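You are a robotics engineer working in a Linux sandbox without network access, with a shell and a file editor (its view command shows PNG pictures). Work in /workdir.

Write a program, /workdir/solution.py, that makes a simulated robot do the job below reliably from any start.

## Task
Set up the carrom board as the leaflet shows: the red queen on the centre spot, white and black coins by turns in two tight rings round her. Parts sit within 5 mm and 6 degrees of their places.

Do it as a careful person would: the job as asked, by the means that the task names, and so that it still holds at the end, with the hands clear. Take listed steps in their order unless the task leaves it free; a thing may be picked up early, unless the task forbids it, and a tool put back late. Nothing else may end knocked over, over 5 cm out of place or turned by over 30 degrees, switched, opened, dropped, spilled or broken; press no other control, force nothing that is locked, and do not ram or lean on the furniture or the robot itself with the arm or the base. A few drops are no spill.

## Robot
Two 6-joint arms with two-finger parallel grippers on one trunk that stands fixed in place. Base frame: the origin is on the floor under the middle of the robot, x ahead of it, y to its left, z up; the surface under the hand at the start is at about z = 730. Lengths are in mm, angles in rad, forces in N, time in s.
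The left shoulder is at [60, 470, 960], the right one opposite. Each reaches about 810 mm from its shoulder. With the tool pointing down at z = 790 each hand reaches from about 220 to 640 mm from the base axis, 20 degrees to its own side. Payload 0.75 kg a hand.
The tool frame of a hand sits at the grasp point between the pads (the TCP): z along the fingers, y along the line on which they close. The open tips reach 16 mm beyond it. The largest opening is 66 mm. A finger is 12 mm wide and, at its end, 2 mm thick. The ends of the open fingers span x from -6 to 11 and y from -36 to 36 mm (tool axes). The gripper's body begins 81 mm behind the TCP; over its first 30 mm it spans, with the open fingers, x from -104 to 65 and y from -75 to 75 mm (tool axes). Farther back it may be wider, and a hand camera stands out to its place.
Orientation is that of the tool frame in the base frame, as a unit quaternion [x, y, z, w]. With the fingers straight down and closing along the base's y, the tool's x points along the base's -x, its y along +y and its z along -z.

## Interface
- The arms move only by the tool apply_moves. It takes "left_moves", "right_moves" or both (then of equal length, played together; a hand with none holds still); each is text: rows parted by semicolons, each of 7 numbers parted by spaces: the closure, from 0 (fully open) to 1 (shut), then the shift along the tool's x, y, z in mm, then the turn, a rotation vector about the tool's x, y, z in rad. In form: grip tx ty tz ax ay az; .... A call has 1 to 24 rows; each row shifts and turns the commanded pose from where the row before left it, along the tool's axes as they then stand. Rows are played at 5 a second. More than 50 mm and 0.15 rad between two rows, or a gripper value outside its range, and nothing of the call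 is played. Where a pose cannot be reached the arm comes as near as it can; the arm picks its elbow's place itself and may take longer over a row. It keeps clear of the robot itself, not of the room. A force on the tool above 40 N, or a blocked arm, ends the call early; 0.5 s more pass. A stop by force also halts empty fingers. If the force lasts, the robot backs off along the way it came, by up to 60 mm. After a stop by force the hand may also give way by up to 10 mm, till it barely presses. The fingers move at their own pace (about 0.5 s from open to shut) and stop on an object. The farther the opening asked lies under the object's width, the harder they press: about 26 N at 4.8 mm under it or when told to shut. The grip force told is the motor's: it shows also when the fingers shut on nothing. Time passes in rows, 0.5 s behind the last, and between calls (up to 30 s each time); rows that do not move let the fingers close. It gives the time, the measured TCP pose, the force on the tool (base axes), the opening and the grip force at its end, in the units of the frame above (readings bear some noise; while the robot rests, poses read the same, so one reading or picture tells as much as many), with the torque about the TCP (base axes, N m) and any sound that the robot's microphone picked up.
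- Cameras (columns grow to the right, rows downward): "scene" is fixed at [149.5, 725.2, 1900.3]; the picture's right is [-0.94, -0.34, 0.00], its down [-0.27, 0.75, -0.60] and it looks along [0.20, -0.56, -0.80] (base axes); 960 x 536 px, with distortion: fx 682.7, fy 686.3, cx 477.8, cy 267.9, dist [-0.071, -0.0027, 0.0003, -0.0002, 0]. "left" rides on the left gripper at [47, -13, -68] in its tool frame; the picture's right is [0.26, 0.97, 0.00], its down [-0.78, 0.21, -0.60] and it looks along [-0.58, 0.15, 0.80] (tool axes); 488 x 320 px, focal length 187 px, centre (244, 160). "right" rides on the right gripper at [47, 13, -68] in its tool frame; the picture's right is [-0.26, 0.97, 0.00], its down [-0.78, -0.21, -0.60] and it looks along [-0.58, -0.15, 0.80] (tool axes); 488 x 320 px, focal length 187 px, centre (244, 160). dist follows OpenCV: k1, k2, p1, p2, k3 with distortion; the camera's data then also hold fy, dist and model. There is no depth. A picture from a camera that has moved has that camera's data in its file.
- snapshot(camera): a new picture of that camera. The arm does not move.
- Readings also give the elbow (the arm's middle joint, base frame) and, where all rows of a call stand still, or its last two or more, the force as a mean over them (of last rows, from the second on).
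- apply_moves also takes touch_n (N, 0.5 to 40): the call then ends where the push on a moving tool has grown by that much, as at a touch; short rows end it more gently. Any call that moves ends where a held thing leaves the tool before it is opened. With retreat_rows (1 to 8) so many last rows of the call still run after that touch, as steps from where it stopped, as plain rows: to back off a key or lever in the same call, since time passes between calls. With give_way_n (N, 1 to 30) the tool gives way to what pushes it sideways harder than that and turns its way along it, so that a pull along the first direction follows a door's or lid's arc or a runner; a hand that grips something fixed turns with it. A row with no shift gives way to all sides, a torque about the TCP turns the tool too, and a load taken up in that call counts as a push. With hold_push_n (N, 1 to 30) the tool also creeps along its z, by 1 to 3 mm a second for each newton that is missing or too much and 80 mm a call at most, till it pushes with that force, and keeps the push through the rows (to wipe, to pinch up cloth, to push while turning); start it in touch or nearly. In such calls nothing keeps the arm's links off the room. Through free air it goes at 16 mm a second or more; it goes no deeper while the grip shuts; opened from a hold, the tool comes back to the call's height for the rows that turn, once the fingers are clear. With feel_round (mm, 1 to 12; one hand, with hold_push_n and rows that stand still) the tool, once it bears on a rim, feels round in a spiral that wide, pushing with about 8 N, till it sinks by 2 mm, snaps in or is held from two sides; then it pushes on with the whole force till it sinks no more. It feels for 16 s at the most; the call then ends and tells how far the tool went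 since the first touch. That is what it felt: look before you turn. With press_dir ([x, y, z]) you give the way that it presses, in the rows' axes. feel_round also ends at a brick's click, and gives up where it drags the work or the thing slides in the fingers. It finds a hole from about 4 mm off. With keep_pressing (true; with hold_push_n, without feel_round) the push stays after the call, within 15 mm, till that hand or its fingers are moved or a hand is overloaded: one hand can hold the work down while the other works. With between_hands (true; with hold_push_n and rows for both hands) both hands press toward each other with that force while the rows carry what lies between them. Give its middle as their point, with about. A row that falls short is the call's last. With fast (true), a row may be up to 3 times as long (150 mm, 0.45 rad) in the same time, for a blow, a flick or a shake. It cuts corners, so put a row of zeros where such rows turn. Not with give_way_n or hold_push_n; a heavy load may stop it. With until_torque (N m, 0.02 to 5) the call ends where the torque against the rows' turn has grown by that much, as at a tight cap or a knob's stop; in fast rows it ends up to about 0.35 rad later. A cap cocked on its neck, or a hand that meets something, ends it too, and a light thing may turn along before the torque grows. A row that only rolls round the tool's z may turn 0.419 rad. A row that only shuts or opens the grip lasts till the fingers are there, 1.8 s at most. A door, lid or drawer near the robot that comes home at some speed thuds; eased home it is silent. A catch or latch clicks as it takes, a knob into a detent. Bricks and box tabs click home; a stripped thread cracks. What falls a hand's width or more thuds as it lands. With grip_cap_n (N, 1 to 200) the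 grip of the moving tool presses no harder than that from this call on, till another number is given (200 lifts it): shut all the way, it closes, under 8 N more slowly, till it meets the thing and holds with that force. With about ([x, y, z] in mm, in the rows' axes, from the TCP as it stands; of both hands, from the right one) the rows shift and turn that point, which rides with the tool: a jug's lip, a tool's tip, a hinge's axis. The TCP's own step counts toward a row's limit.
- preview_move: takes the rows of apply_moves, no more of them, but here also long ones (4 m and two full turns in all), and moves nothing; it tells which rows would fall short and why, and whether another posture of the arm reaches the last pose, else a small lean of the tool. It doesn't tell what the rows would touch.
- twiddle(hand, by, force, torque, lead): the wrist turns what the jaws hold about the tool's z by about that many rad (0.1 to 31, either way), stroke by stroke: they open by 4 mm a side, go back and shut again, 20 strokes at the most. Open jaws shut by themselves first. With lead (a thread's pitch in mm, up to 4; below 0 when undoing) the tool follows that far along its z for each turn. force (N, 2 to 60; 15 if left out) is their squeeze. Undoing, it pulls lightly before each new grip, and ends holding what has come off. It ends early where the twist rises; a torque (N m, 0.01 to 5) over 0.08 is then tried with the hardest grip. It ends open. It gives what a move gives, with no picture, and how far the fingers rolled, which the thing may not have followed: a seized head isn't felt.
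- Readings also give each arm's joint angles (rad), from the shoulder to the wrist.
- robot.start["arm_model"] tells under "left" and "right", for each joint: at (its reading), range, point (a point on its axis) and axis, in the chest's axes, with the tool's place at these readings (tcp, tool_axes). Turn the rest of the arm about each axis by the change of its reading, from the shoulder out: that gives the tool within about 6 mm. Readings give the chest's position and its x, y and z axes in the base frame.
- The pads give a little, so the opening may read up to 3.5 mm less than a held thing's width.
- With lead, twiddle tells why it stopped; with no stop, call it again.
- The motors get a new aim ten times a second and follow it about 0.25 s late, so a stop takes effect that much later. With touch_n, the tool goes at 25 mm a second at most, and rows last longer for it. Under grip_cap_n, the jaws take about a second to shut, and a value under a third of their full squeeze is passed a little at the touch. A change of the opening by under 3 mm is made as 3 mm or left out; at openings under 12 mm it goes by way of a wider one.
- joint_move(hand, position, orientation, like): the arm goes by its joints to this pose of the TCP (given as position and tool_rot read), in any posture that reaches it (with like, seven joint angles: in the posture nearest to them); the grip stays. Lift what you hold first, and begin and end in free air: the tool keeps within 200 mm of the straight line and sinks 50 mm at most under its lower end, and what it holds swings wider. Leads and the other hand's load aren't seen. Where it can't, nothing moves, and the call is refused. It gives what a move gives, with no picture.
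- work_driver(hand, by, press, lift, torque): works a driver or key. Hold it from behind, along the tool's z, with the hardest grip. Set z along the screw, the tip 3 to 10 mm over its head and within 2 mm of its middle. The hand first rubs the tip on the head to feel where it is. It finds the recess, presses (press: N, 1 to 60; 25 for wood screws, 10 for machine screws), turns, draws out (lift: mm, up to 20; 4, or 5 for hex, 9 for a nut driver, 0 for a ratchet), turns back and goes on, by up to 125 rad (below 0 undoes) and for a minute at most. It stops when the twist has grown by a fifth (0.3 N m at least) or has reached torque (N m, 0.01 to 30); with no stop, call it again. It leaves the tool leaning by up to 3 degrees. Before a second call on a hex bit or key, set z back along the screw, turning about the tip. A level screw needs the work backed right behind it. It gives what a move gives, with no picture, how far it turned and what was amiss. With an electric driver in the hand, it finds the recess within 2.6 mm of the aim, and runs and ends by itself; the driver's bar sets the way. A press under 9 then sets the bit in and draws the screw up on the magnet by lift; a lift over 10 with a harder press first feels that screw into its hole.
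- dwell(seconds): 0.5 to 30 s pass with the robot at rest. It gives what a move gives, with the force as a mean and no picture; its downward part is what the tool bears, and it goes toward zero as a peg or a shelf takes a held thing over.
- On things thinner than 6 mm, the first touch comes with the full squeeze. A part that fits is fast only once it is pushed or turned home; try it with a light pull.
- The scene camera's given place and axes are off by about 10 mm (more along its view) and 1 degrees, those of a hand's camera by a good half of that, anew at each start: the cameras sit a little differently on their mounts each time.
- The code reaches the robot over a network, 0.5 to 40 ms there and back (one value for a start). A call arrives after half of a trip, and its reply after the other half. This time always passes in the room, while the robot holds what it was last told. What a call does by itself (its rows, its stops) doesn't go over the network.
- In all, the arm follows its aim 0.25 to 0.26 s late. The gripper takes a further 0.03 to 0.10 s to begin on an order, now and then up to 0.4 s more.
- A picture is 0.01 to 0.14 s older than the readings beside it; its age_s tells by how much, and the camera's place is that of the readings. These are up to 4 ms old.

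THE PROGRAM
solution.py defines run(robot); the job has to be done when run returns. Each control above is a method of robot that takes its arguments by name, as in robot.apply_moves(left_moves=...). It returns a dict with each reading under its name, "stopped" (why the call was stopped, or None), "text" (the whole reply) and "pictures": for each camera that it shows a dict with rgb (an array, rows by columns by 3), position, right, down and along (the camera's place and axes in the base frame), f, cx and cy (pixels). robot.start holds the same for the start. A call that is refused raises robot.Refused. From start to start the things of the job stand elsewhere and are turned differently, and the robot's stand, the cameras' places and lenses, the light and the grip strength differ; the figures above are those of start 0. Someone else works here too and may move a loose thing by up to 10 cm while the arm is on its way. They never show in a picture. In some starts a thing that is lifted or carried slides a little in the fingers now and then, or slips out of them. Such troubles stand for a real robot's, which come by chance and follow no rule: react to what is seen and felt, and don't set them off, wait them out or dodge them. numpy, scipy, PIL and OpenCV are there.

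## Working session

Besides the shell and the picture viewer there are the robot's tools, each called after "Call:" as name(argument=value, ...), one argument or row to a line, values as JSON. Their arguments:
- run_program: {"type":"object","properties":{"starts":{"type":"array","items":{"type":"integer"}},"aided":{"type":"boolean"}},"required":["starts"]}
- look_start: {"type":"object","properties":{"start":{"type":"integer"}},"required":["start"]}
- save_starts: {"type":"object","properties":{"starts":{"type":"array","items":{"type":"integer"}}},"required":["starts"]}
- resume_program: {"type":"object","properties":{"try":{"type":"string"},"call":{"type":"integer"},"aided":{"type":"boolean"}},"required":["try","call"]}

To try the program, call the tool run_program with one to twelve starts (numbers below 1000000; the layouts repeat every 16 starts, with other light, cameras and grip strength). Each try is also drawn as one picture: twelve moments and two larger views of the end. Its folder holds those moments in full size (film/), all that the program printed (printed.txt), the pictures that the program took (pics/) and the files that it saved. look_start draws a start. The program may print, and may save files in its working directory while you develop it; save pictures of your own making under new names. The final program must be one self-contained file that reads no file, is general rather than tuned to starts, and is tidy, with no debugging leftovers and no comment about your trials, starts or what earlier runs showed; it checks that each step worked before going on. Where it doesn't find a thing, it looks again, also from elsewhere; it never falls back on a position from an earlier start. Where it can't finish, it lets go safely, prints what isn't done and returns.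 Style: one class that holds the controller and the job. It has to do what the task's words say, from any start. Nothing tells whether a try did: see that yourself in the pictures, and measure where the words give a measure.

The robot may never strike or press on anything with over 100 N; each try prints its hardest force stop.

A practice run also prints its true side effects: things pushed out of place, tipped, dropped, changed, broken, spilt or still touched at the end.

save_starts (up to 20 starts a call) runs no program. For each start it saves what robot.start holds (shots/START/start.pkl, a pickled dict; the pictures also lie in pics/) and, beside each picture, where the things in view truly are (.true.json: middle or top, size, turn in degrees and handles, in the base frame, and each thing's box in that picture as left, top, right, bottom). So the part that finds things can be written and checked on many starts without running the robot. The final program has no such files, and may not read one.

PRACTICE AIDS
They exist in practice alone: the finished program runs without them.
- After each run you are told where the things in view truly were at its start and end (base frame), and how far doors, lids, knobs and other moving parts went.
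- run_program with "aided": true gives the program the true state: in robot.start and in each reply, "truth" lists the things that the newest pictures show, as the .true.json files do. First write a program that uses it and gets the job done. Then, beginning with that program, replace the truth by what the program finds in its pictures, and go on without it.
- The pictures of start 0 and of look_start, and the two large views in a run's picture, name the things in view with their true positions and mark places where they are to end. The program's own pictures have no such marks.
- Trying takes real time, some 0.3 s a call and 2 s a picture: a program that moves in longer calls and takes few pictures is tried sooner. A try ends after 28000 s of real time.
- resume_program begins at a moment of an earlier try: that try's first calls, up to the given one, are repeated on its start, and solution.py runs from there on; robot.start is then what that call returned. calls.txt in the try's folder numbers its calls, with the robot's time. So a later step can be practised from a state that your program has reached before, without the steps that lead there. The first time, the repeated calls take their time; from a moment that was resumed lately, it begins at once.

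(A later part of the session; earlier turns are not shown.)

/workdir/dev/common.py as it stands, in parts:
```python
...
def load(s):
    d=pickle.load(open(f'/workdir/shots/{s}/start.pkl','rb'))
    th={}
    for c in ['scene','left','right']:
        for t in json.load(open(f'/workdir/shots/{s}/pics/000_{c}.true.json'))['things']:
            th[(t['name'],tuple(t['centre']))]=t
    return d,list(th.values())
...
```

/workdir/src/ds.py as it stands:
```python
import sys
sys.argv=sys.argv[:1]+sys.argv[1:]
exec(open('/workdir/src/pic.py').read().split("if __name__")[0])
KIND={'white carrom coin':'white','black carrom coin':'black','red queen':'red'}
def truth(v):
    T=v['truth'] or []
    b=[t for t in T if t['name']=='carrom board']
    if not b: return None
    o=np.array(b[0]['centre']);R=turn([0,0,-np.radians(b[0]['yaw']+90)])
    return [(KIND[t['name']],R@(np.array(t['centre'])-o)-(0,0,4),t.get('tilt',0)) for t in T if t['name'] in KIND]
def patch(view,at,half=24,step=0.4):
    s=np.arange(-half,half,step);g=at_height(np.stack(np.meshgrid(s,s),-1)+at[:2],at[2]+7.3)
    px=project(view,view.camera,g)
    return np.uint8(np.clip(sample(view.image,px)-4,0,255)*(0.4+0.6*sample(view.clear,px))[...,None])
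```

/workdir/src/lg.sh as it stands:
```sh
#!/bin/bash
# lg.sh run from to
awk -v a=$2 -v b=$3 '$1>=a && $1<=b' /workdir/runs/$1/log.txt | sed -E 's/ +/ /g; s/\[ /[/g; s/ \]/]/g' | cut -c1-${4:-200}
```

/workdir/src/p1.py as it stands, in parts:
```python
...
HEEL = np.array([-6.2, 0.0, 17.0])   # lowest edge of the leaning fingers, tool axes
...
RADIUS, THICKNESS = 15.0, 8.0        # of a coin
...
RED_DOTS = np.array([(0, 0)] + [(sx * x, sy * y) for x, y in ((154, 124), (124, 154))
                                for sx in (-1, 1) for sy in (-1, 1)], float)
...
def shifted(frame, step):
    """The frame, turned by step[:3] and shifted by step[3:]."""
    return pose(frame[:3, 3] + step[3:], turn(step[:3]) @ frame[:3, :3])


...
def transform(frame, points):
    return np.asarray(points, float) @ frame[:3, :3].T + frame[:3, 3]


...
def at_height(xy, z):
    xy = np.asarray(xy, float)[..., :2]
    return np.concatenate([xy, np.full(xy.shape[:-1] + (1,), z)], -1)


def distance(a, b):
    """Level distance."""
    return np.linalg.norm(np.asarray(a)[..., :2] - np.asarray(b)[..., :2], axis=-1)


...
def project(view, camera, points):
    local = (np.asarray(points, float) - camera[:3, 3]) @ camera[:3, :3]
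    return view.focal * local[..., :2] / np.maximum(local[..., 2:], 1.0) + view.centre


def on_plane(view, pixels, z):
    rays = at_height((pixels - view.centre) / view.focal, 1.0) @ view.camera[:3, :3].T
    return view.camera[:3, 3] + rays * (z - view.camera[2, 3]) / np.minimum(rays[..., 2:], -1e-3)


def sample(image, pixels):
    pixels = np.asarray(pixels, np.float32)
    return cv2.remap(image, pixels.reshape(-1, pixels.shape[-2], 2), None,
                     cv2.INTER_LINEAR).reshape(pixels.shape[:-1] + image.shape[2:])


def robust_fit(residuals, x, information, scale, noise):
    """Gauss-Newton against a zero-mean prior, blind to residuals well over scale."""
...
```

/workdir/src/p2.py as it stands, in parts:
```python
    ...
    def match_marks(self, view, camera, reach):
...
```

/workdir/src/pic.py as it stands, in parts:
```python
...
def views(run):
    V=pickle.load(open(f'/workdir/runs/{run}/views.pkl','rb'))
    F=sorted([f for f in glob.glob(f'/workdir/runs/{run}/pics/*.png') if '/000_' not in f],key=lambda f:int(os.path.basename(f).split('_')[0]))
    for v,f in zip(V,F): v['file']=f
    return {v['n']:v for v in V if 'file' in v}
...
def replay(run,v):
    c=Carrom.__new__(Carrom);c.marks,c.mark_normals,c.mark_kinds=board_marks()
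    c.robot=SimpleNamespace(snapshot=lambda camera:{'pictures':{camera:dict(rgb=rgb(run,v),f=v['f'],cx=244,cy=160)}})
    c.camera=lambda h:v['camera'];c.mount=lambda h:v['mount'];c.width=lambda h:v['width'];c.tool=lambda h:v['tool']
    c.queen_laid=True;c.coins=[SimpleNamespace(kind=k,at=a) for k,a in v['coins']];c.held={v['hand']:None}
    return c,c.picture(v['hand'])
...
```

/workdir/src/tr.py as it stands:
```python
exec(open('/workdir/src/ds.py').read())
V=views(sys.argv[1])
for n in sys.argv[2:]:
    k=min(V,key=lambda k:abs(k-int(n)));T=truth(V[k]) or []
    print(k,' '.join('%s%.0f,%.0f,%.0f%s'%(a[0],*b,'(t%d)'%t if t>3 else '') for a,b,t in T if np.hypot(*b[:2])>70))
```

```bash
cd /workdir/src && grep -n "LAY" ../runs/021_start9/log.txt | head -3; grep STATE ../runs/021_start9/log.txt | head -8 | cut -c1-60;  ./lg.sh 021_start9 79 125 150 | cut -c1-150 | head -64
```

```text
89:83 LAY [ 30.8  53.3   0. ]
131:112 LAY [ 46.2  26.7   0. ]
181:146 LAY [  0.   53.3   0. ]
102 STATE w5.0 - - - - - - - - - - - - - - - - - - | loose b
131 STATE w5.0 b1.0 - - - - - - - - - - - - - - - - - | loos
138 STATE w5.0 b1.0 - - - - - - - - - - - - - - - - - | loos
169 STATE w5.1 b1.0 b0.2 - - - - - - - - - - - - - - - - | l
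198 STATE w5.1 b1.2 b0.7 b0.4 - - - - - - - - - - - - - - - 
218 STATE w5.2 b0.9 b0.4 b0.6 - - - - - - - - - - - - - - - 
228 STATE w5.2 b1.0 b0.5 b0.4 - - - - - - - - - - - - - - - 
275 STATE w5.5 b1.2 b0.2 b0.4 w0.3 - - - - - - - - - - - - -
79 look 1 heel [-137.6 82.7 13.7] [69.1 18.5] corr [0.1 0.2 0.4]
79 coin [-134.5 90.6 0.3] rel [8.5 -0.1 -13.4] sup 0.68
80 drive r 2 goal [-136.7 84.9 -0.7] err [1.7 2.2 2.4] dq [3 26 0 0 -37 0] lag [3 -6 -10 -4 2 10]
81 look 1 heel [-134.9 86.9 1.6] [69.1 19.6] corr [0.1 -0.3 -0.1]
81 coin [-134.6 90.5 0.3] rel [3.6 1. -1.3] sup 0.72
82 opening r 0.0 28.9 19.8
83 drive r 8 goal [-136.9 82.5 12.] err [0.8 0.1 2.7] dq [-4 -22 0 0 40 0] lag [-2 -41 -24 -1 17 6]
83 LAY [30.8 53.3 0.]
84 drive r 20 goal [-33.3 -7.7 10.] err [-2.2 0.5 -1.3] dq [-188 95 -174 -92 43 302] lag [1 -2 -26 -3 10 7]
85 look 1 heel [-35.2 -8.7 8.4] [43.9 19.1] corr [0.3 -1.4 -0.3]
86 drive r 3 goal [-28.2 -2.9 0.] err [3.6 1.3 4.6] dq [3 20 0 0 -64 0] lag [3 -4 -8 2 -3 7]
87 drive r 1 goal [-28.2 -2.9 0.] err [0.5 -0.5 0.6] dq [1 6 0 0 12 0] lag [4 -1 -14 2 11 4]
88 opening r 44.0 44.0 0.2
89 drive r 3 goal [-46.2 -19.4 1.5] err [2.4 1.4 2.] dq [-9 -16 0 0 125 0] lag [-3 -48 -12 4 14 4]
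90 look 1 heel [-43.8 -18.1 4.1] [44. 15.7] corr [0. -0.1 0.6]
90 coin [-25.3 -0.4 0.1] rel [25.6 -0.1 -3.9] sup 0.67
91 drive r 1 goal [-43.8 -18.1 2.6] err [-1.3 0. -1.8] dq [0 3 0 0 -3 0] lag [0 -1 -22 0 5 4]
92 drive r 7 goal [-20.7 4.2 2.6] err [2.6 1.8 3.2] dq [12 15 0 0 -174 0] lag [2 -8 -5 5 -8 -3]
93 look 1 heel [-17.7 4.8 5.7] [43.5 25.] corr [0.5 -1.3 -0.1]
93 coin [-6.5 17.7 0.1] rel [17. 1.7 -5.7] sup 0.45
94 drive r 8 goal [4. 25.6 0.9] err [1.1 0.9 5.2] dq [12 35 0 0 -193 0] lag [4 3 -8 2 -3 -1]
95 look 1 heel [5.3 25.8 6.3] [42.9 34.3] corr [0.1 -0.6 0.2]
95 coin [14.8 35.4 0.] rel [13.5 0.5 -6.2] sup 0.45
96 drive r 6 goal [16.5 39.2 0.] err [1.2 -0.7 4.9] dq [10 32 0 0 -135 0] lag [6 5 -10 -2 -10 4]
97 look 1 heel [17.7 38. 4.6] [42.5 40.2] corr [0. -0.5 -0.3]
97 coin [28.1 48.3 0.] rel [14.6 0.6 -4.6] sup 0.48
98 drive r 8 goal [19.7 42.4 0.] err [0.8 1.2 0.9] dq [5 14 0 0 -43 0] lag [3 -7 7 14 -16 -10]
99 look 1 heel [21. 43.5 2.1] [42.3 41.9] corr [0.5 -0.1 1.1]
99 coin [34. 55.4 0.1] rel [17.6 0.2 -2.] sup 0.58
100 drive r 8 goal [2.5 26.6 32.1] err [-4.2 0.1 -5.5] dq [-10 -84 0 0 236 0] lag [-3 -55 -3 2 4 2]
101 drive r 6 goal [-16.1 -20.5 89.9] err [-0.3 -0.1 -1.4] dq [-76 -115 -37 82 340 -211] lag [-1 -58 -6 -1 -1 2]
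102 look 1 heel [-16.5 -20.3 87.9] [52.4 23.3] corr [-0.1 0.2 -0.5]
102 seen w34.4,56.8,0(0.5)
102 STATE w5.0 - - - - - - - - - - - - - - - - - - | loose bbbbbbbbbrwwwwwwww
102 PICK right black [14.5 -387.3 -13.2] [20.7 18.9] t 116.5 78
103 drive r 20 goal [-0. -392.8 16.8] err [-0.1 0. 0.1] dq [-603 -183 583 31 -274 -126] lag [2 -9 -7 5 -3 2]
104 look 0 heel [-0.1 -392.7 17.] [21.1 16.8] corr [0. 0. 0.]
104 coin [13.5 -385.8 -10.6] rel [15.2 1.6 -27.6] sup 0.69
105 drive r 2 goal [3.7 -389.5 0.4] err [-1.3 -0.8 -1.3] dq [9 33 0 0 -50 0] lag [4 -9 0 3 -11 -2]
106 look 0 heel [2.3 -390.2 -0.9] [21. 17.1] corr [0. 0. 0.]
106 coin [13. -386.3 -11.3] rel [11.3 -0.2 -10.4] sup 0.36
107 drive r 3 goal [6.7 -388.7 -12.3] err [-1. 0.8 2.1] dq [6 23 0 0 -46 0] lag [4 -3 0 1 -16 -1]
108 look 0 heel [5.8 -387.9 -10.2] [21. 17.8] corr [0. 0. 0.]
108 coin [13.3 -385.3 -11.6] rel [7.9 -0.3 -1.4] sup 0.46
109 drive r 1 goal [7.7 -387.4 -12.6] err [1.1 -1. 2.4] dq [2 5 0 0 -15 0] lag [6 -2 4 1 -14 -1]
110 look 0 heel [8.8 -388.5 -10.1] [20.9 18.4] corr [0. 0. 0.]
110 coin [13.7 -385.8 -11.6] rel [5.5 0.7 -1.5] sup 0.53
111 opening r 0.0 28.9 20.0
112 drive r 8 goal [6.4 -390.5 13.8] err [-3.9 1.4 -5.1] dq [-6 -46 0 0 65 0] lag [-1 -54 0 -1 -3 1]
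112 LAY [46.2 26.7 0.]
114 drive r 25 goal [-20.4 -31.6 10.] err [-0.6 -1.5 -2.4] dq [611 256 -513 -127 178 352] lag [3 -8 -17 4 4 -2]
115 look 1 heel [-21.1 -32.3 7.9] [41.1 19.1] corr [-0.2 0.9 0.3]
116 drive r 3 goal [-15.1 -27. 0.] err [0.2 1.3 1.5] dq [3 18 0 0 -57 0] lag [4 -8 -4 -5 -10 8]
117 opening r 44.0 43.7 0.0
118 drive r 3 goal [-32. -41.9 1.5] err [-1. 0. -1.2] dq [-9 -14 0 0 124 0] lag [-1 -53 -9 -3 5 4]
119 look 1 heel [-33. -42.7 -0.6] [41.2 15.] corr [-0. -0.8 -1.]
119 coin [-10.7 -22.7 0.] rel [29.9 0.3 0.7] sup 0.68
120 drive r 1 goal [-33. -42.7 2.7] err [1.3 1.1 2.2] dq [0 -6 0 0 6 0] lag [1 -50 -11 -3 10 2]
121 drive r 8 goal [-5.6 -18.7 2.6] err [0.9 -1.1 1.7] dq [13 23 0 0 -190 0] lag [5 -6 -4 1 -14 -1]
122 look 1 heel [-4.8 -19.2 4.9] [41. 24.6] corr [-0.1 0.6 0.5]
122 coin [6.5 -8.5 0.1] rel [15.5 0.6 -4.8] sup 0.48
123 drive r 8 goal [17.6 0.8 0.9] err [-0.1 0. 4.2] dq [12 33 0 0 -190 0] lag [3 0 -2 6 -15 -3]
124 look 1 heel [17.9 -0.5 4.6] [40.6 33.3] corr [0.4 -1.4 -0.6]
124 coin [28.6 8.8 -0.1] rel [14.2 0.1 -4.7] sup 0.38
```

```bash
cd /workdir/src && cat > t20.py <<'EOF'
import sys,re,numpy as np
num=lambda s:[float(x) for x in re.findall(r'-?\d+\.?\d*',s)]
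R=[]
for run in sys.argv[1:]:
    L=open(f'/workdir/runs/{run}/log.txt').read().split('\n');ph=None
    for i,l in enumerate(L):
        for k in('PICK','LAY','DRAG','ASIDE','STATE'):
            if f' {k} ' in l: ph=k;n=0
        if ph=='LAY' and ' coin [' in l and 'look' in L[i-1]:
            n+=1
            if n>1:
                a=num(L[i-1]);b=num(l)
                R.append((a[4],a[6],b[4],b[5]))
R=np.array(R)
print('rows: heel z; cols: tilt; median rel (min..max) n')
for z0,z1 in((-9,-2),(-2,-1),(-1,0),(0,1),(1,2),(2,3),(3,4),(4,5),(5,9)):
    print('%3d..%2d'%(z0,z1),end=' ')
    for t0,t1 in((0,22),(22,28),(28,35),(35,50)):
        m=(R[:,0]>=z0)&(R[:,0]<z1)&(R[:,1]>=t0)&(R[:,1]<t1)
        print('| %4.1f (%4.1f..%4.1f) %3d'%(np.median(R[m,2]),R[m,2].min(),R[m,2].max(),m.sum()) if m.any() else '|'+' '*22,end=' ')
    print()
EOF
python3 t20.py 016_start9 018_start{6,8,0,1,3,4} 020_start{5,7,10,11,12,13} 021_start{9,22,24,14,15}; ./lg.sh 016_start9 80 112 150 | grep -A40 LAY | grep -v seen| head -34
```

```text
rows: heel z; cols: tilt; median rel (min..max) n
 -9..-2 | 25.6 (24.6..26.6)  34 | 24.4 (24.0..25.0)  10 | 23.7 (23.0..24.4)   7 |                       
 -2..-1 | 25.3 (24.7..26.6) 151 | 24.9 (23.7..25.9)  14 | 24.4 (23.4..24.6)   7 | 22.4 (18.5..22.7)   3 
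 -1.. 0 | 25.3 (24.6..26.9) 232 | 24.5 (22.6..25.7)  12 | 23.8 (20.3..25.1)  17 | 20.5 (18.0..22.6)   4 
  0.. 1 | 25.3 (22.8..26.2) 130 | 23.5 (19.4..25.6)  14 | 21.5 (18.0..24.1)  15 |                       
  1.. 2 | 24.9 (14.8..26.5) 110 | 22.4 (19.0..24.9)  26 | 21.1 (19.8..22.6)   4 | 20.1 (17.5..20.6)   3 
  2.. 3 | 23.7 (18.4..26.0)  69 | 21.0 (18.4..24.1)  10 | 17.9 (17.8..18.0)   4 | 17.2 (15.5..17.6)   3 
  3.. 4 | 22.1 (19.5..24.6)  55 | 21.9 (21.9..21.9)   1 |                       | 15.4 (15.4..15.4)   1 
  4.. 5 | 18.5 (15.4..20.9)  15 | 15.4 (12.3..16.7)   6 | 14.3 (14.2..14.5)   2 | 14.6 (14.6..14.7)   2 
  5.. 9 | 16.5 (14.8..18.5)   5 | 14.6 (10.9..17.0)  11 | 14.1 (13.5..14.7)   2 |                       
81 LAY [30.8 53.3 0.]
82 drive r 19 goal [-34.9 -8.9 10.] err [-0.3 -0.3 -1.] dq [-201 83 -160 -57 42 196] lag [2 -7 -20 2 9 5]
83 look 1 heel [-35. -10. 8.8] [43.7 19.2] corr [0.2 -0.8 -0.1]
84 drive r 3 goal [-29.9 -4. 0.] err [1.4 0.4 1.8] dq [4 19 0 0 -57 0] lag [3 -8 -7 4 -7 2]
85 drive r 1 goal [-29.9 -4. 0.] err [-0.7 0.7 0.7] dq [1 2 0 0 5 0] lag [2 -5 -9 4 4 -5]
86 opening r 44.0 43.7 0.0
87 drive r 3 goal [-49.6 -17.2 1.5] err [0.5 -1.2 -0.4] dq [-9 -14 0 0 124 0] lag [-4 -49 -11 1 11 4]
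88 look 1 heel [-49. -19.1 0.6] [44. 14.9] corr [0.1 -0.7 -0.5]
88 coin [-27.5 -0.8 -0.] rel [28.1 -1.7 -0.6] sup 0.80
89 drive r 1 goal [-49. -19.1 0.] err [0.6 -0.2 -1.] dq [0 1 0 0 -1 0] lag [1 -5 -18 -1 8 2]
90 drive r 8 goal [-22.3 3.1 0.] err [2.4 1.2 2.7] dq [11 17 0 0 -183 0] lag [3 -10 -4 2 -8 2]
91 look 1 heel [-20.3 3.7 1.9] [43.6 24.6] corr [-0.3 -0.6 -0.9]
91 coin [-3.4 20.7 -0.1] rel [24. 0.7 -1.9] sup 0.85
92 drive r 8 goal [1.4 24.5 0.] err [0.4 0.2 1.5] dq [12 29 0 0 -186 0] lag [3 -3 -11 4 1 -2]
93 look 1 heel [1.7 24.3 1.5] [42.9 33.7] corr [-0. -0.4 0.]
93 coin [16.2 37.8 -0.1] rel [19.8 0. -1.6] sup 0.00
94 drive r 5 goal [12.1 35.9 0.] err [0.4 0. 2.1] dq [8 21 0 0 -110 0] lag [4 -1 -14 2 -5 0]
95 look 1 heel [12.7 35.3 2.1] [42.5 38.9] corr [0.2 -0.6 -0.]
95 coin [25.4 46.8 -0.1] rel [17.2 -0.1 -2.2] sup 0.75
96 drive r 6 goal [16.7 40.5 0.] err [2.1 0.7 1.1] dq [4 13 0 0 -53 0] lag [5 -10 1 4 -9 -2]
97 look 1 heel [18.5 41.7 1.5] [42.3 41.5] corr [-0.3 0.5 0.4]
97 coin [31.4 53.5 -0.] rel [17.5 -0. -1.5] sup 0.72
98 drive r 8 goal [-0. 24.9 31.5] err [-2.1 -1.6 -3.5] dq [-10 -83 0 0 235 0] lag [-2 -56 -2 4 -2 -2]
99 drive r 5 goal [-16. -20.3 89.9] err [0.5 0.5 -1.3] dq [-73 -101 -58 88 343 -215] lag [-2 -60 -6 -1 2 -4]
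100 look 1 heel [-15.7 -19.7 88.8] [51.8 23.5] corr [-0.2 0.1 0.2]
100 STATE w0.9 - - - - - - - - - - - - - - - - - - | loose bbbbbbbbbrwwwwwwww
100 PICK right black [14.2 -387.5 -12.4] [20.5 18.9] t 114.0 55
101 drive r 20 goal [-0.4 -393. 17.6] err [0.7 -0.6 0.4] dq [-603 -181 579 31 -268 -131] lag [2 -7 -14 5 8 1]
102 look 0 heel [0.4 -393.6 18.] [20.7 17.1] corr [0. 0. 0.]
102 RECOVER
103 drive r 8 goal [0.4 -393.6 42.] err [-0.1 0.1 0.8] dq [-2 -45 0 0 40 0] lag [-3 -48 -4 3 0 -2]
104 drive r 5 goal [-23.1 -402.3 110.] err [1.1 0.4 2.7] dq [-20 -196 127 -6 38 -32] lag [-3 -45 5 2 0 -4]
105 look 1 heel [-22. -403.2 111.9] [22.3 19.1] corr [-0. -1.3 -0.7]
106 drive r 16 goal [-16.3 -20.5 89.8] err [-1. 0.9 -1.] dq [626 416 -688 -23 182 158] lag [0 -14 -4 4 -5 -5]
```

```bash
cd /workdir/src && ./lg.sh 021_start2 317 345 130 | grep -v drive; ./lg.sh 021_start24 50 140 140 | grep -E "SEARCH|seen|PICK|RECOVER|STATE|DRAG|LAY|ASIDE"; python3 pic.py 021_start2 fo 321 324 326 331
```

```text
317 look 0 heel [-88.9 326.5 -7.6] [-75. 19.1] corr [0. 0. 0.]
317 coin [-88.4 320.5 -6.8] rel [5.8 -1. 0.8] sup 0.78
318 opening l 0.0 28.5 33.2
319 SHOVE 25
319 ASIDE left
321 look 0 heel [-137.7 104. 7.1] [-77.3 17.3] corr [0. 0. 0.]
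321 RECOVER
325 look 0 heel [-141.8 78.7 111.] [81.5 18.8] corr [0. 0. 0.]
325 seen w-29.2,78.7,-0(0.8) b17.6,52.2,-0(0.5) b0.9,79.1,-0(0.5)
327 look 1 heel [-13.6 -20.9 90.] [60.2 19.] corr [-0.2 0.2 -0.3]
327 seen w-30.6,78.7,-0(1.0) w32.8,25.7,0(0.9) b16.2,52.1,-0(0.7) b-0.7,78.2,-0(0.5) w63.6,27.3,0(0.5)
327 STATE - - - - - - - - - - - - - - - - - - - | loose bbbbbbbbrwwwwwww
327 ASIDE left
331 look 0 heel [-138. 103.4 9.] [-77.6 17.4] corr [0. 0. 0.]
331 RECOVER
335 look 0 heel [-143.7 79.8 110.5] [81.6 19.] corr [0. 0. 0.]
335 seen w-29.3,79.6,-0(0.8) b17.4,53.2,-0(0.5) b0.9,80.0,-0(0.5)
337 look 1 heel [-13.9 -21.5 89.3] [60.1 18.7] corr [0.1 0.1 0.2]
337 seen w32.6,25.6,-0(0.9) w-30.7,78.5,-0(0.9) b16.0,52.0,-0(0.7) w63.3,27.2,0(0.5) b-0.6,78.7,-0(0.4)
337 STATE - - - - - - - - - - - - - - - - - - - | loose bbbbbbbbrwwwwwww
337 ASIDE left
341 look 0 heel [-138.2 103.5 7.7] [-77.2 17.3] corr [0. 0. 0.]
341 RECOVER
345 look 0 heel [-142.7 78. 110.6] [81.6 18.7] corr [0. 0. 0.]
345 seen w-28.6,78.8,-0(0.8) b18.2,52.4,-0(0.6) b1.2,78.7,-0(0.4)
54 SEARCH black 0 [-90. -350. 0.]
57 seen b-103.7,-319.4,-9(0.9) b-54.4,-317.4,-10(0.8) b-156.7,-319.5,-9(0.8) b-100.7,-378.1,-15(0.8) b-52.3,-374.3,-18(0.7) b-151.8,-380.3,-
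57 SEARCH white 0 [-90. 350. 0.]
59 seen w-50.8,346.4,-8(1.0) w-98.7,348.6,-11(0.9) w-94.9,407.3,-11(0.9) w-196.6,418.8,-12(0.8) r8.3,400.8,-15(0.8) w-144.0,413.6,-12(0.8) w
61 seen w3.8,339.9,-11(1.0) w-98.3,350.5,-12(0.9) w-50.1,348.2,-10(0.9) w-94.8,409.7,-12(0.7) w-152.4,357.3,-13(0.6) w-142.6,414.6,-10(0.4) 
63 seen w-93.8,349.5,-11(0.9) w-199.0,357.0,-11(0.9) w-46.2,347.1,-10(0.8) w-147.3,356.2,-11(0.8) w-191.8,419.9,-11(0.6) w-138.9,413.9,-10(0
63 PICK left white [3.8 339.9 -10.6] [-49.3 18.9] t 62.6 39
73 ASIDE left
79 PICK right white [-135.4 93.1 0.] [70.6 18.9] t 83.2 54
88 LAY [30.8 53.3 0.]
99 RECOVER
102 seen w23.5,43.4,-0(1.0)
104 seen w22.6,44.3,-0(0.7)
108 seen w25.3,38.7,-0(0.7)
108 STATE - - - - - - - - - - - - - - - - - - - | loose w
108 SEARCH black 0 [-90. -350. 0.]
110 seen b-102.8,-324.1,-9(0.9) b-156.0,-324.0,-9(0.9) b-53.2,-322.3,-8(0.8) b-151.4,-385.2,-13(0.8) b-51.1,-379.7,-16(0.8) b-100.0,-383.2,-
110 SEARCH white 1 [27.7 50.8 0.]
112 seen w24.0,42.6,-0(1.0)
114 seen w20.4,42.8,-0(0.6)
117 seen w22.3,43.0,-0(0.6)
119 seen w-97.9,353.1,-12(0.7)
122 seen 
124 seen 
126 seen 
129 seen w-198.5,361.3,-12(0.8) w-147.1,360.1,-12(0.6)
132 seen 
135 seen r3.7,402.6,-17(0.8) w-43.7,405.6,-11(0.5)
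137 seen w-96.7,350.8,-13(1.0) w-48.5,348.4,-11(0.8) w-92.8,409.8,-13(0.6) w-141.5,415.7,-12(0.6) w-150.3,357.6,-12(0.5) w-193.0,420.8,-10(0
137 DRAG white [22.3 43. -0.] [30.8 53.3 0.]
```

View /workdir/tmp/a.png

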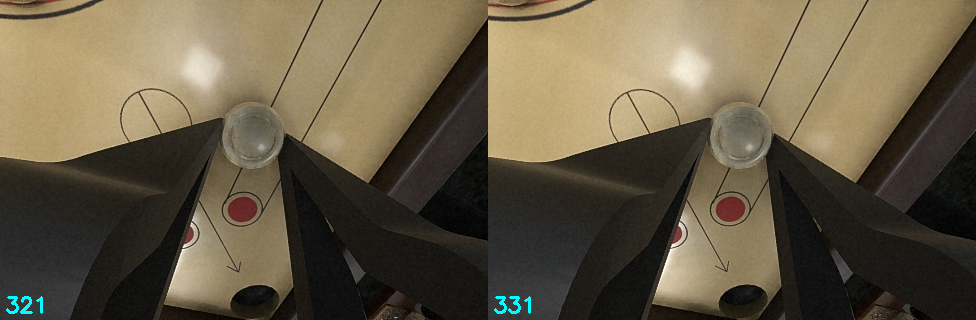

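```bash
cd /workdir/src && ./lg.sh 021_start24 0 53 130 | grep -E "mount|find_board|look"; ./lg.sh 021_start24 88 108 130 | grep -v seen; python3 tr.py 021_start24 99; python3 pic.py 021_start24 fo 90-108
```

```text
4 find_board True [3.4 -589.3 133.5 -743.6]
18 mount True [50.1 11.1 -76.6] [-0.2 -0.1 -0. -0.3 -0. -0. 0. -0.1 -0. -0.1 -0.1 0. -0.1 -0.1 -0.1 -2.3 -0. 0. -0. 0.2 0. 0.1 -0.
20 find_board True [1.6 -581.3 155. -743.6]
22 look 1 heel [-119.5 100.4 57.1] [69.7 27.2] corr [-9.6 1.5 -3.2]
24 look 0 heel [-137.7 -149.6 63.1] [69.2 26.1] corr [0. 0. 0.]
25 find_board False [2.8 -596.8 133.3 -743.2]
27 find_board False [2.8 -596.8 133.3 -743.2]
29 find_board False [2.8 -596.8 133.3 -743.2]
31 find_board True [3.1 -595.3 134.7 -741.8]
46 mount True [45. -11.1 -72.1] [-0. -0. 0. -0.1 0. 0. 0.1 -0.1 -0.1 0.1 -0.1 -0. -0. 0. 0.1 -0.1 -0.1 0.1 0. 0.2 -0. -0. 0.2 -0.4
48 find_board True [1.3 -580.5 137.4 -741.8]
50 look 1 heel [-100.7 109.8 60.1] [-69.5 25.5] corr [0.4 -0.5 0.6]
52 look 1 heel [-160.8 61.3 77.2] [-75.8 25.3] corr [-0.5 0.2 0.]
88 drive r 8 goal [-136.4 79.2 12.] err [1. 0.3 0.1] dq [-6 -30 0 0 49 0] lag [-3 -47 -5 -1 8 4]
88 LAY [30.8 53.3 0.]
89 drive r 23 goal [13.5 23.5 10.] err [-0.3 -1.2 -1.9] dq [-232 311 -623 -44 322 27] lag [3 -2 -25 2 12 4]
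90 look 1 heel [13.8 22.2 8.1] [60. 17.3] corr [0.6 -0.1 0.]
91 drive r 2 goal [17. 29.5 0.] err [0.8 0.7 0.6] dq [9 17 0 0 -50 0] lag [4 -6 -9 2 -7 -2]
92 opening r 44.0 44.5 0.1
93 drive r 3 goal [5.9 11.3 1.5] err [-0.2 -1.4 -0.8] dq [-21 -10 0 0 109 0] lag [-1 -54 -7 3 0 0]
94 look 1 heel [6.4 13.1 2.7] [59.9 14.6] corr [0.7 3.2 2.]
94 coin [22.2 38.8 -0.2] rel [30.2 -0.8 -2.9] sup 0.85
95 drive r 1 goal [6.4 13.1 2.7] err [-0.3 1.1 -0.7] dq [0 0 0 0 0 0] lag [0 -14 -7 2 0 1]
96 drive r 5 goal [16.8 29.1 2.8] err [-0.5 -0.4 -0.7] dq [14 5 0 0 -87 0] lag [3 -10 -2 2 -11 0]
97 look 1 heel [15.9 28.2 1.8] [60. 18.] corr [-0.4 -0.5 -0.2]
97 coin [23.3 41.1 -0.] rel [14.8 0. -1.9] sup 0.38
98 drive r 4 goal [21.5 37.3 2.1] err [-1.3 0.7 -0.1] dq [9 4 0 0 -51 0] lag [1 -9 -2 3 -9 -2]
99 look 1 heel [20. 37.2 1.4] [60. 20.] corr [-0.2 -0.7 -0.6]
99 RECOVER
100 drive r 8 goal [20. 37.2 42.] err [-3.3 -1.9 -5.2] dq [-2 -69 0 0 66 0] lag [-2 -55 -12 -2 0 -2]
101 drive r 5 goal [5.5 16.9 110.] err [-1.1 0.3 -1.5] dq [-5 -192 121 -47 66 141] lag [-4 -50 -5 2 7 1]
102 look 1 heel [7.3 16.1 111.4] [53.7 19.] corr [2.9 -1.1 3.]
103 drive r 4 goal [-15.1 -19.9 90.] err [-3.7 1.6 -1.6] dq [-45 -125 311 57 -167 -89] lag [-6 -46 -6 5 -1 -1]
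104 look 0 heel [-18.8 -18.3 88.4] [54. 18.6] corr [0. 0. 0.]
105 drive r 7 goal [-107.5 -41.1 170.2] err [-1.2 -0.6 0.] dq [-44 -451 550 374 -172 -551] lag [-1 -40 -7 -3 3 5]
106 find_board True [0.1 -574.8 144. -739.9]
107 drive r 7 goal [-15.2 -19.8 90.] err [0.4 -0.8 -0.7] dq [52 455 -565 -380 174 559] lag [5 -6 -14 1 2 -1]
108 look 1 heel [-16. -18.3 89.7] [53.2 19.1] corr [-1.2 2.3 0.3]
108 STATE - - - - - - - - - - - - - - - - - - - | loose w
108 SEARCH black 0 [-90. -350. 0.]
99 r6,400,-8 w-200,357,-8 w-150,356,-8 w-97,350,-8 w-50,348,-8 w-193,418,-8 w-142,413,-8 w-94,407,-8 w-42,405,-8 b-215,-394,-8 b-160,-390,-8 b-110,-388,-8 b-62,-384,-8 b-13,-384,-8
```

View /workdir/tmp/a.png

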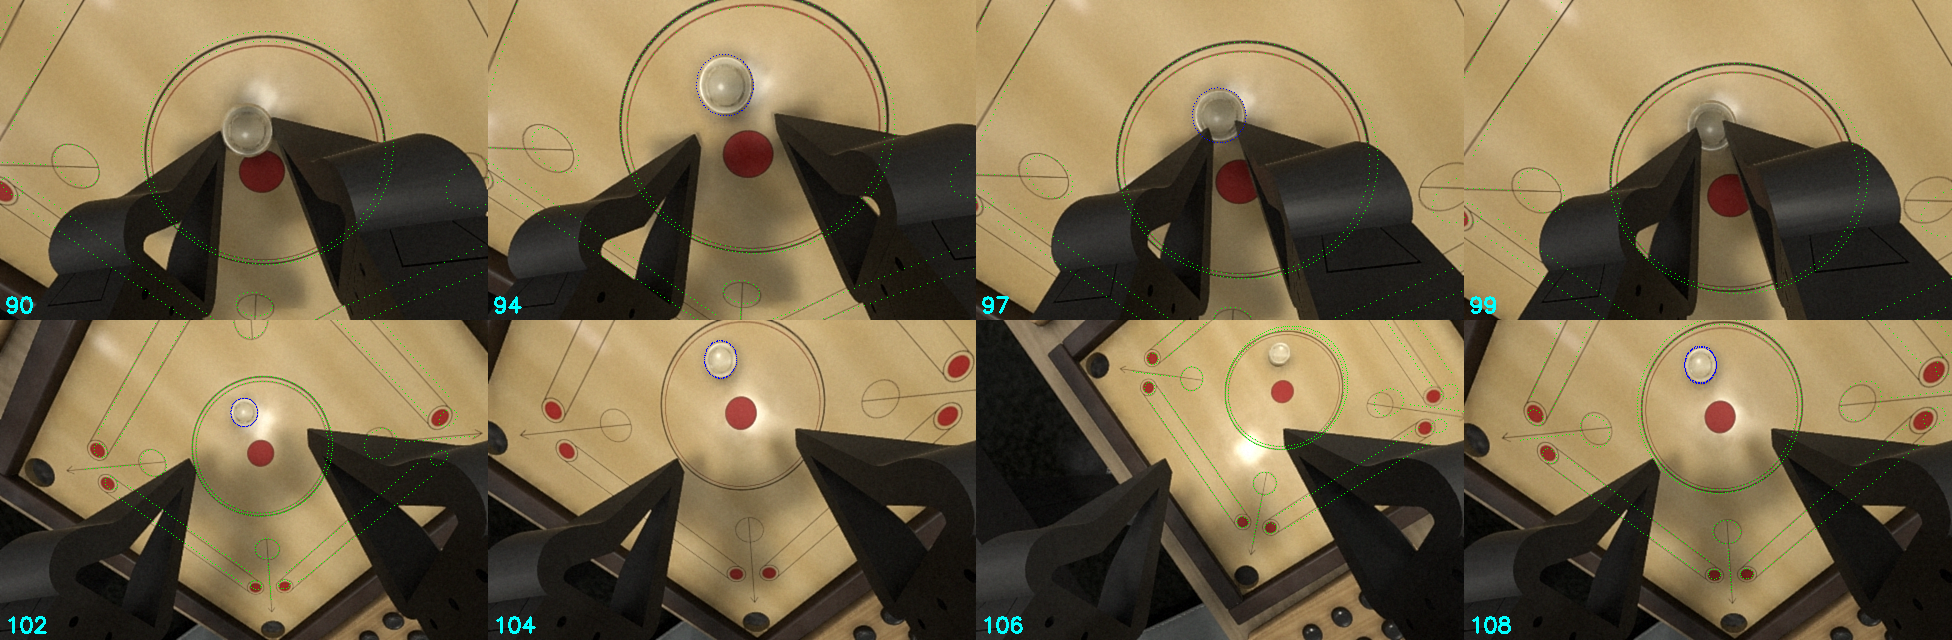

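```bash
cd /workdir/src && for r in 018_start{6,8,0,1,3,4} 020_start{5,7,10,11,12,13} 021_start{9,22,24,14,15,2}; do echo -n "$r "; grep -E "mount" ../runs/$r/log.txt | sed -E 's/ +/ /g' | cut -d']' -f1 | cut -d'[' -f2 | tr '\n' '|'; awk '$1<=54' ../runs/$r/log.txt | grep -E "look" | sed -E 's/.*look ([01]).*corr/\1/; s/ +/ /g' | tr '\n' ' '; echo; done; python3 pic.py 021_start24 fo 4 20 22 24 27 29 31 48
```

```text
018_start6  38.5 17.4 -70.6| 46.1 -19.4 -67. |1 [-2.5 -1. -2.2] 1 [ 0.5 -0.3 0.2] 1 [ 1.1 0.3 1.6] 1 [ 0.6 -0.7 0.4] 1 [ 0.6 -0.4 -1. ] 1 [ 0.3 -0.1 1. ] 0 [ 0. 0. 0.] 0 [ 0. 0. 0.] 
018_start8  40.3 6.2 -67. | 45.5 -11.9 -67.1|1 [ 0.1 -0. -0.9] 1 [ 0.4 -0. 0.7] 1 [ 1.3 -0.1 1.3] 1 [ 1.5 0.1 1.4] 1 [ 0.2 -1.7 -0. ] 1 [-1.3 0.2 0.4] 1 [-0.1 0.8 0.2] 1 [-0.2 -0. -0.2] 
018_start0  44.1 15.8 -60.2| 51.1 -15.1 -64.5|1 [ 0.7 0.2 0.1] 1 [-0.4 1. 0. ] 1 [ 1.8 -0.4 2. ] 1 [ 0.9 0.7 0.3] 1 [ 0.9 -1.2 0.1] 1 [-0.2 0.4 0.4] 0 [ 0. 0. 0.] 0 [ 0. 0. 0.] 
018_start1  39.1 16.1 -72.1| 42.6 -14.6 -70. |1 [-1. 0.6 0.7] 1 [-0.4 0.3 0.1] 1 [ 1.3 0. 1.2] 1 [ 1.1 0.2 0.8] 1 [ 0.5 -0.7 0.6] 1 [ 0.2 0.6 0.2] 0 [ 0. 0. 0.] 1 [ 1. -0. 0.5] 
018_start3  43.6 10.2 -62.2| 48.1 -17.2 -69. |1 [-3.7 -0.8 -0.7] 1 [-0.8 -0.3 -0.4] 1 [ 1.3 0.6 2. ] 1 [ 1.3 0.9 0.3] 1 [ 1.5 -0.5 0.2] 1 [-0.7 0.2 0.2] 0 [ 0. 0. 0.] 1 [ 0.1 0.3 0.2] 
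018_start4  48.7 13.9 -68.4| 47.4 -11.6 -68.7|1 [ 4.2 -0. -0.5] 1 [-0.3 -0.1 0.2] 1 [ 1.8 0.5 1.8] 1 [ 1.7 0.8 1.2] 1 [ 0.5 -0.2 -1.5] 1 [-0.8 0.5 0.4] 0 [ 0. 0. 0.] 0 [ 0. 0. 0.] 
020_start5  32.8 6.6 -61.1| 47.7 -10.7 -69.5|1 [-2.5 -0.6 1.5] 1 [-0.8 0.6 -0.1] 1 [ 0.6 0.2 -0.1] 1 [ 0.2 0.4 0.4] 1 [ 1.5 -0.6 0.3] 1 [-1.5 0.7 0.5] 0 [ 0. 0. 0.] 1 [-0.1 0.1 -0. ] 
020_start7  51. 6.8 -72.2| 44.1 -18.5 -74.1|1 [ 1.9 -0.1 -1.8] 1 [ 0. 0.3 0.3] 1 [ 1. 0.2 0.5] 1 [-0.1 0.4 -0.8] 1 [ 1.1 -0.3 0.2] 1 [-1. -0.3 -0. ] 1 [ 0.7 -0.3 0.3] 1 [ 0. 0.2 0.1] 
020_start10  46. 16.3 -71.7| 51.5 -20.1 -73.2|1 [ 2.7 0. 0.3] 1 [-0.7 0.8 0. ] 1 [ 0.4 -1.5 -0.5] 1 [ 0. -0.1 0.9] 1 [ 0.5 -0.3 -0.1] 1 [ 0.1 1.8 -0.2] 0 [ 0. 0. 0.] 0 [ 0. 0. 0.] 
020_start11  49.1 5.3 -68.1| 46.5 -7. -75.6|1 [ 5.9 0. -1.4] 1 [ 0. -0.5 0.2] 1 [ 1.6 0.9 1.8] 1 [ 0.1 -3. 1.9] 1 [ 0.3 -1.5 0.2] 1 [-1.5 1.1 -1.2] 1 [ 1.2 0.4 0.8] 0 [ 0. 0. 0.] 
020_start12  43.3 11.2 -61.2| 46.8 -13.9 -72.5|1 [ 0. 0. 0.7] 1 [-0.5 0.8 0.2] 1 [ 0.8 -0.5 0.2] 1 [ 1.6 -1.9 1.2] 1 [ 0. -0.9 -0.6] 1 [ 0.2 0.3 -0.5] 0 [ 0. 0. 0.] 1 [-0.3 -0.1 -0.2] 
020_start13  45.3 9.1 -66.8| 42.8 -14.5 -68.8|1 [ 2.9 -0.9 -1.1] 1 [ 0.2 -0.6 0.3] 1 [ 1.2 -0. 0.3] 1 [ 0.8 0.9 -0. ] 1 [ 1.3 -0.4 -0.2] 1 [-0.8 -0.1 0.2] 0 [ 0. 0. 0.] 0 [ 0. 0. 0.] 
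021_start9  42.2 5.3 -68.6| 49.9 -16.4 -65. |1 [ 10.4 4.1 2.1] 1 [ 2.8 1.4 0.9] 1 [-2. -6.4 -0.8] 1 [-0.1 -1. 1.3] 1 [ 0.2 -0.9 -0. ] 1 [-0.2 -0.4 0.1] 1 [ 0.3 -0.7 -0.1] 1 [ 0.4 -0.5 -0. ] 
021_start22  47.7 18.3 -76. | 43.8 -10.9 -63.8|1 [-0. -0.5 0.5] 1 [ 0.4 0.5 0.5] 1 [ 1.7 0.9 1.9] 1 [ 3.4 -0.8 1.5] 1 [ 0.7 -1.6 0.1] 1 [ 0.1 0.1 0.4] 1 [ 0.6 0.5 0.5] 1 [ 0.4 -0.4 0.1] 
021_start24  50.1 11.1 -76.6| 45. -11.1 -72.1|1 [-9.6 1.5 -3.2] 0 [ 0. 0. 0.] 1 [ 0.4 -0.5 0.6] 1 [-0.5 0.2 0. ] 1 [ 0.7 0. 1. ] 
021_start14  40.6 20.1 -69.1| 44.4 -14.4 -62.8|1 [ 4.7 1.3 0.8] 1 [-0. 1. 0.4] 1 [-0.3 -2. -2.2] 1 [ 0.3 0.9 -0.8] 1 [ 0. -0.6 -0.2] 1 [-0.5 0.4 -0.9] 0 [ 0. 0. 0.] 0 [ 0. 0. 0.] 
021_start15  41.2 14.1 -64.8| 41.7 -13.3 -70.3|1 [-2.3 -0.2 0.6] 1 [-0.9 0.5 0.1] 1 [ 1.1 -0.8 -0. ] 1 [ 1.2 0.7 0.4] 1 [ 0. -0.5 -0.3] 1 [-0.1 -0.5 0.7] 0 [ 0. 0. 0.] 1 [ 0.6 -0.7 0. ] 
021_start2  43.8 7.7 -61.8| 40.7 -14. -61. |1 [ 0.2 1.3 -0. ] 1 [-0.9 -0.5 -0.1] 1 [ 0.9 0.6 0.3] 1 [ 0.9 -0.3 0.4] 1 [ 0.2 -0.8 0.7] 1 [ 0.4 1. -0.9] 1 [ 0.5 -0.2 0.2] 0 [ 0. 0. 0.] 
```

View /workdir/tmp/a.png

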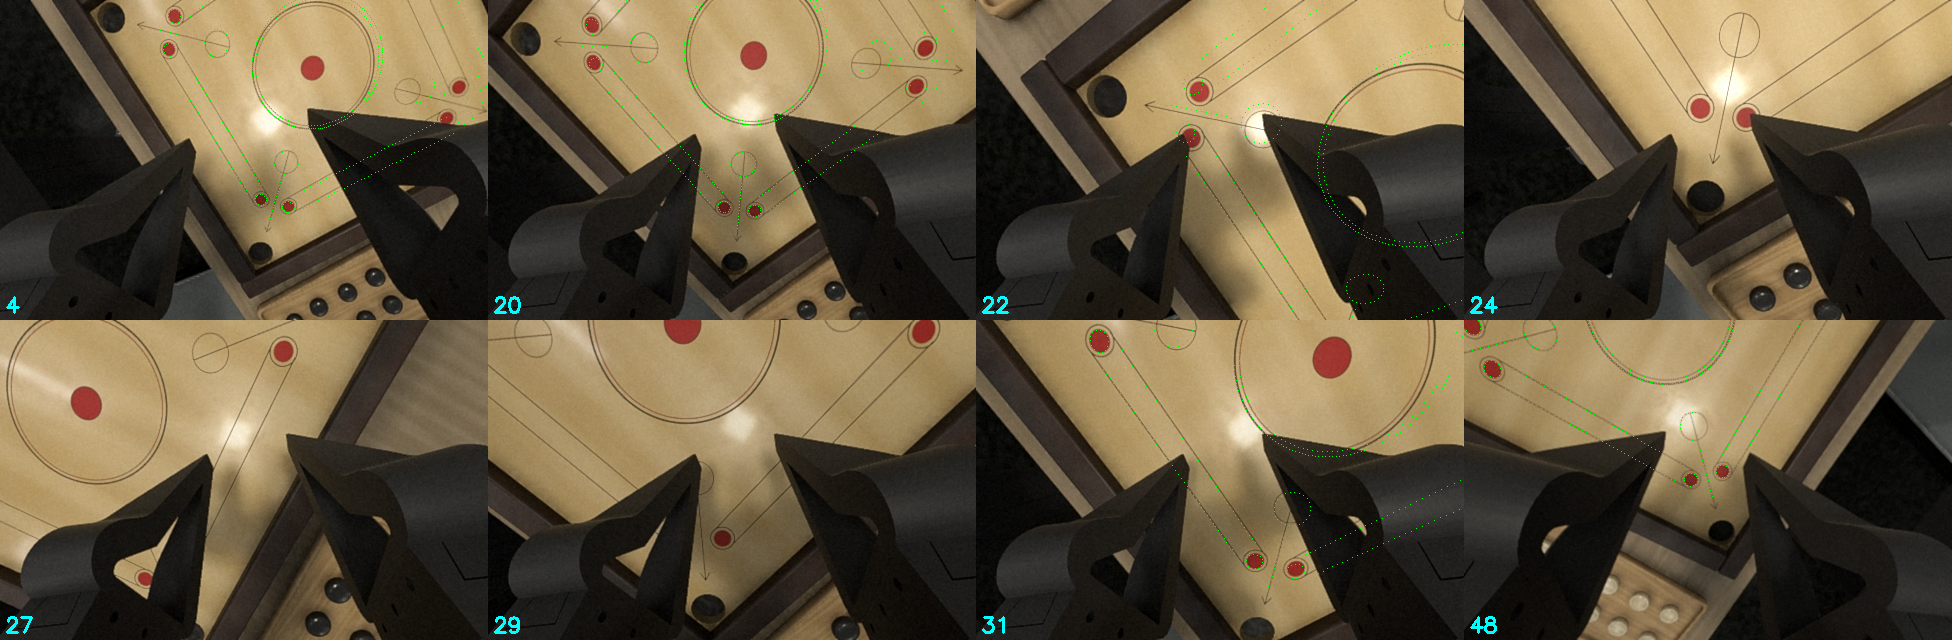

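```bash
cd /workdir/src && cat ../runs/021_start24/pics/*4_right.json | head -c 700; echo; ls ../runs/021_start24/pics | head -5; cat > t21.py <<'EOF'
exec(open('ds.py').read())
V=views('021_start24')
for n in (4,20,108):
    v=V[n];c,view=replay('021_start24',v);c.coins=[]
    _, _, boxes, pixels = cv2.connectedComponentsWithStats(np.uint8(view.redness * view.clear > 0.3))
    pixels = pixels[1:][boxes[1:, cv2.CC_STAT_AREA] >= 10]
    B=on_plane(view,pixels,0.)
    g=distance(B[:,None],RED_DOTS);print(n,v['f'],g.min(1))
    P=at_height(RED_DOTS[g.argmin(1)],0)
    x,_,e=robust_fit(lambda x:(project(view,shifted(view.camera,x),P)-pixels).ravel(),np.zeros(6),np.eye(6)*1e-6,100,1)
    print(' step',np.degrees(x[:3]),x[3:],'res',e)
    print(' state',np.degrees(v['state'][3]),np.degrees(v['state'][4][:3]),v['state'][4][3:])
EOF
python3 t21.py
```

```text
{"position": [544.3, -300.5, 955.6], "right": [0.5702, -0.7996, -0.1887], "down": [-0.7445, -0.6, 0.2928], "along": [-0.3474, -0.0265, -0.9374], "f": 187.3, "cx": 244.0, "cy": 160.0, "age_s": 0.033}{"position": [485.1, -64.5, 868.9], "right": [0.7385, -0.6432, -0.2023], "down": [-0.5581, -0.7514, 0.352], "along": [-0.3784, -0.1471, -0.9139], "f": 187.3, "cx": 244.0, "cy": 160.0, "age_s": 0.034}{"position": [593.0, -152.3, 854.0], "right": [0.6474, -0.736, -0.1981], "down": [-0.665, -0.6726, 0.3247], "along": [-0.3722, -0.0784, -0.9248], "f": 187.3, "cx": 244.0, "cy": 160.0, "age_s": 0.038}{"position": [628.6, -124.0, 851.2], "right": [0.6661, -0.7318, -0.1445], "down": [-0.6809, -0.6756, 0.2
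000_left.json
000_left.png
000_right.json
000_right.png
000_scene.json
4 187.3 [ 0.16  1.31  4.29 23.67 20.71  0.7   1.41]
 step [-0.59 -4.71 -0.09] [-22.58   2.78   3.19] res [-0.03 -0.05  0.05  0.02 -0.01  0.05 -0.07  0.02  0.09 -0.04  0.01  0.08 -0.04 -0.09]
 state [-0.47 -0.09  0.34 -4.42  1.78  1.36] [-0.18 -0.91  0.13] [ 7.64  1.03 -5.82]
20 187.3 [ 2.66 18.89  3.09  4.05 15.92  1.24  0.49]
 step [-0.52 -4.99  0.3 ] [-21.99   2.81   4.55] res [-0.02 -0.06 -0.12 -0.09 -0.08  0.05  0.03  0.01  0.14  0.14 -0.02 -0.01  0.09 -0.05]
 state [-0.82  0.39 -0.31 -3.94  3.   -0.94] [-0.15 -0.86  0.25] [ 2.33 -0.03 -9.47]
108 187.3 [9.91 3.89 4.19 8.55 3.57 2.2  1.37]
 step [-0.34 -3.24  0.92] [-14.22   3.52   4.84] res [-0.1  -0.08 -0.02  0.01 -0.07 -0.03  0.11  0.11  0.08  0.    0.04  0.02 -0.02 -0.03]
 state [ 2.43  1.58 -1.6  -5.93  0.99  1.48] [ 0.38 -0.26  0.55] [  1.62   1.25 -10.76]
```

```bash
cd /workdir/src && cat > t22.py <<'EOF'
exec(open('ds.py').read())
import collections
out={}
for run in sys.argv[1:]:
    V=views(run);R=[]
    for n,v in V.items():
        if not v['on']: continue
        c,view=replay(run,v)
        seen = sample(view.clear, project(view, view.camera, c.marks)) > 0.5
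        for coin in c.coins: seen &= distance(c.marks, coin.at) > RADIUS + 4
        P,U,N=c.match_marks(view,view.camera,2)
        e=((project(view,view.camera,P)-U)*N).sum(1)
        R.append((n,v['phase'],v['hand'],seen.sum(),len(P),(np.abs(e)<0.875).sum(),transform(v['tool'],HEEL)))
    out[run]=R
pickle.dump(out,open('/workdir/tmp/t22_%s.pkl'%sys.argv[1],'wb'))
EOF
(python3 t22.py 018_start{6,8,0,1,3,4} 020_start{5,7,10} & python3 t22.py 020_start{11,12,13} 021_start{9,22,24,14,15,2}; wait)
cat > t23.py <<'EOF'
import pickle,glob,numpy as np
np.set_printoptions(precision=2,suppress=True,linewidth=200)
for f in glob.glob('/workdir/tmp/t22_*.pkl'):
  for run,R in pickle.load(open(f,'rb')).items():
    fr=np.array([r[5]/r[3] for r in R]);ins=np.array([r[1]=='inspect' for r in R]);on=np.array([np.abs(r[6][:2]).max()<200 for r in R])
    print(run,'inspect',np.percentile(fr[ins],[0,10,50]),'over board',np.percentile(fr[on&~ins],[0,1,10,50]),'off',np.percentile(fr[~on],[0,10,50]),'first',fr[:4])
EOF
python3 t23.py
```

```text
020_start11 inspect [0.95 0.96 0.96] over board [0.82 0.83 0.92 0.98] off [0.79 0.81 1.  ] first [0.83 0.9  1.   1.  ]
020_start12 inspect [0.95 0.95 0.96] over board [0.79 0.82 0.9  0.97] off [0.84 0.97 1.  ] first [0.83 0.89 1.   1.  ]
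020_start13 inspect [0.89 0.9  0.91] over board [0.51 0.61 0.88 0.97] off [0.81 0.87 1.  ] first [0.81 0.84 1.   1.  ]
021_start9 inspect [0.73 0.89 0.93] over board [0.44 0.75 0.91 0.97] off [0.62 0.75 0.93] first [0.78 0.85 1.   1.  ]
021_start22 inspect [0.07 0.08 0.91] over board [0.15 0.16 0.58 0.95] off [0.82 0.86 1.  ] first [0.88 0.93 0.98 1.  ]
021_start24 inspect [0.07 0.08 0.09] over board [0.13 0.31 0.5  0.96] off [0.73 0.75 0.99] first [0.44 0.32 0.31 0.47]
021_start14 inspect [0.73 0.8  0.91] over board [0.56 0.67 0.87 0.97] off [0.8  0.84 1.  ] first [0.78 0.84 1.   1.  ]
021_start15 inspect [0.61 0.64 0.81] over board [0.57 0.62 0.8  0.97] off [0.74 0.78 0.99] first [0.63 0.77 1.   1.  ]
021_start2 inspect [0.1  0.13 0.15] over board [0.12 0.13 0.16 0.2 ] off [0.98 0.99 0.99] first [0.8  0.83 1.   1.  ]Traceback (most recent call last):
  File "/workdir/src/t23.py", line 6, in <module>
    print(run,'inspect',np.percentile(fr[ins],[0,10,50]),'over board',np.percentile(fr[on&~ins],[0,1,10,50]),'off',np.percentile(fr[~on],[0,10,50]),'first',fr[:4])
                                                                                                                   ~~~~~~~~~~~~~^^^^^^^^^^^^^^^^^^^
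    return _quantile_unchecked(
        a, q, axis, out, overwrite_input, method, keepdims, weights)
    return _ureduce(a,
                    func=_quantile_ureduce_func,
    ...<5 lines>...
                    overwrite_input=overwrite_input,
                    method=method)
    r = func(a, **kwargs)
    result = _quantile(arr,
                       quantiles=q,
    ...<2 lines>...
                       out=out,
                       weights=wgt)
    slices_having_nans = np.isnan(arr[-1, ...])
                                  ~~~^^^^^^^^^
IndexError: index -1 is out of bounds for axis 0 with size 0
```

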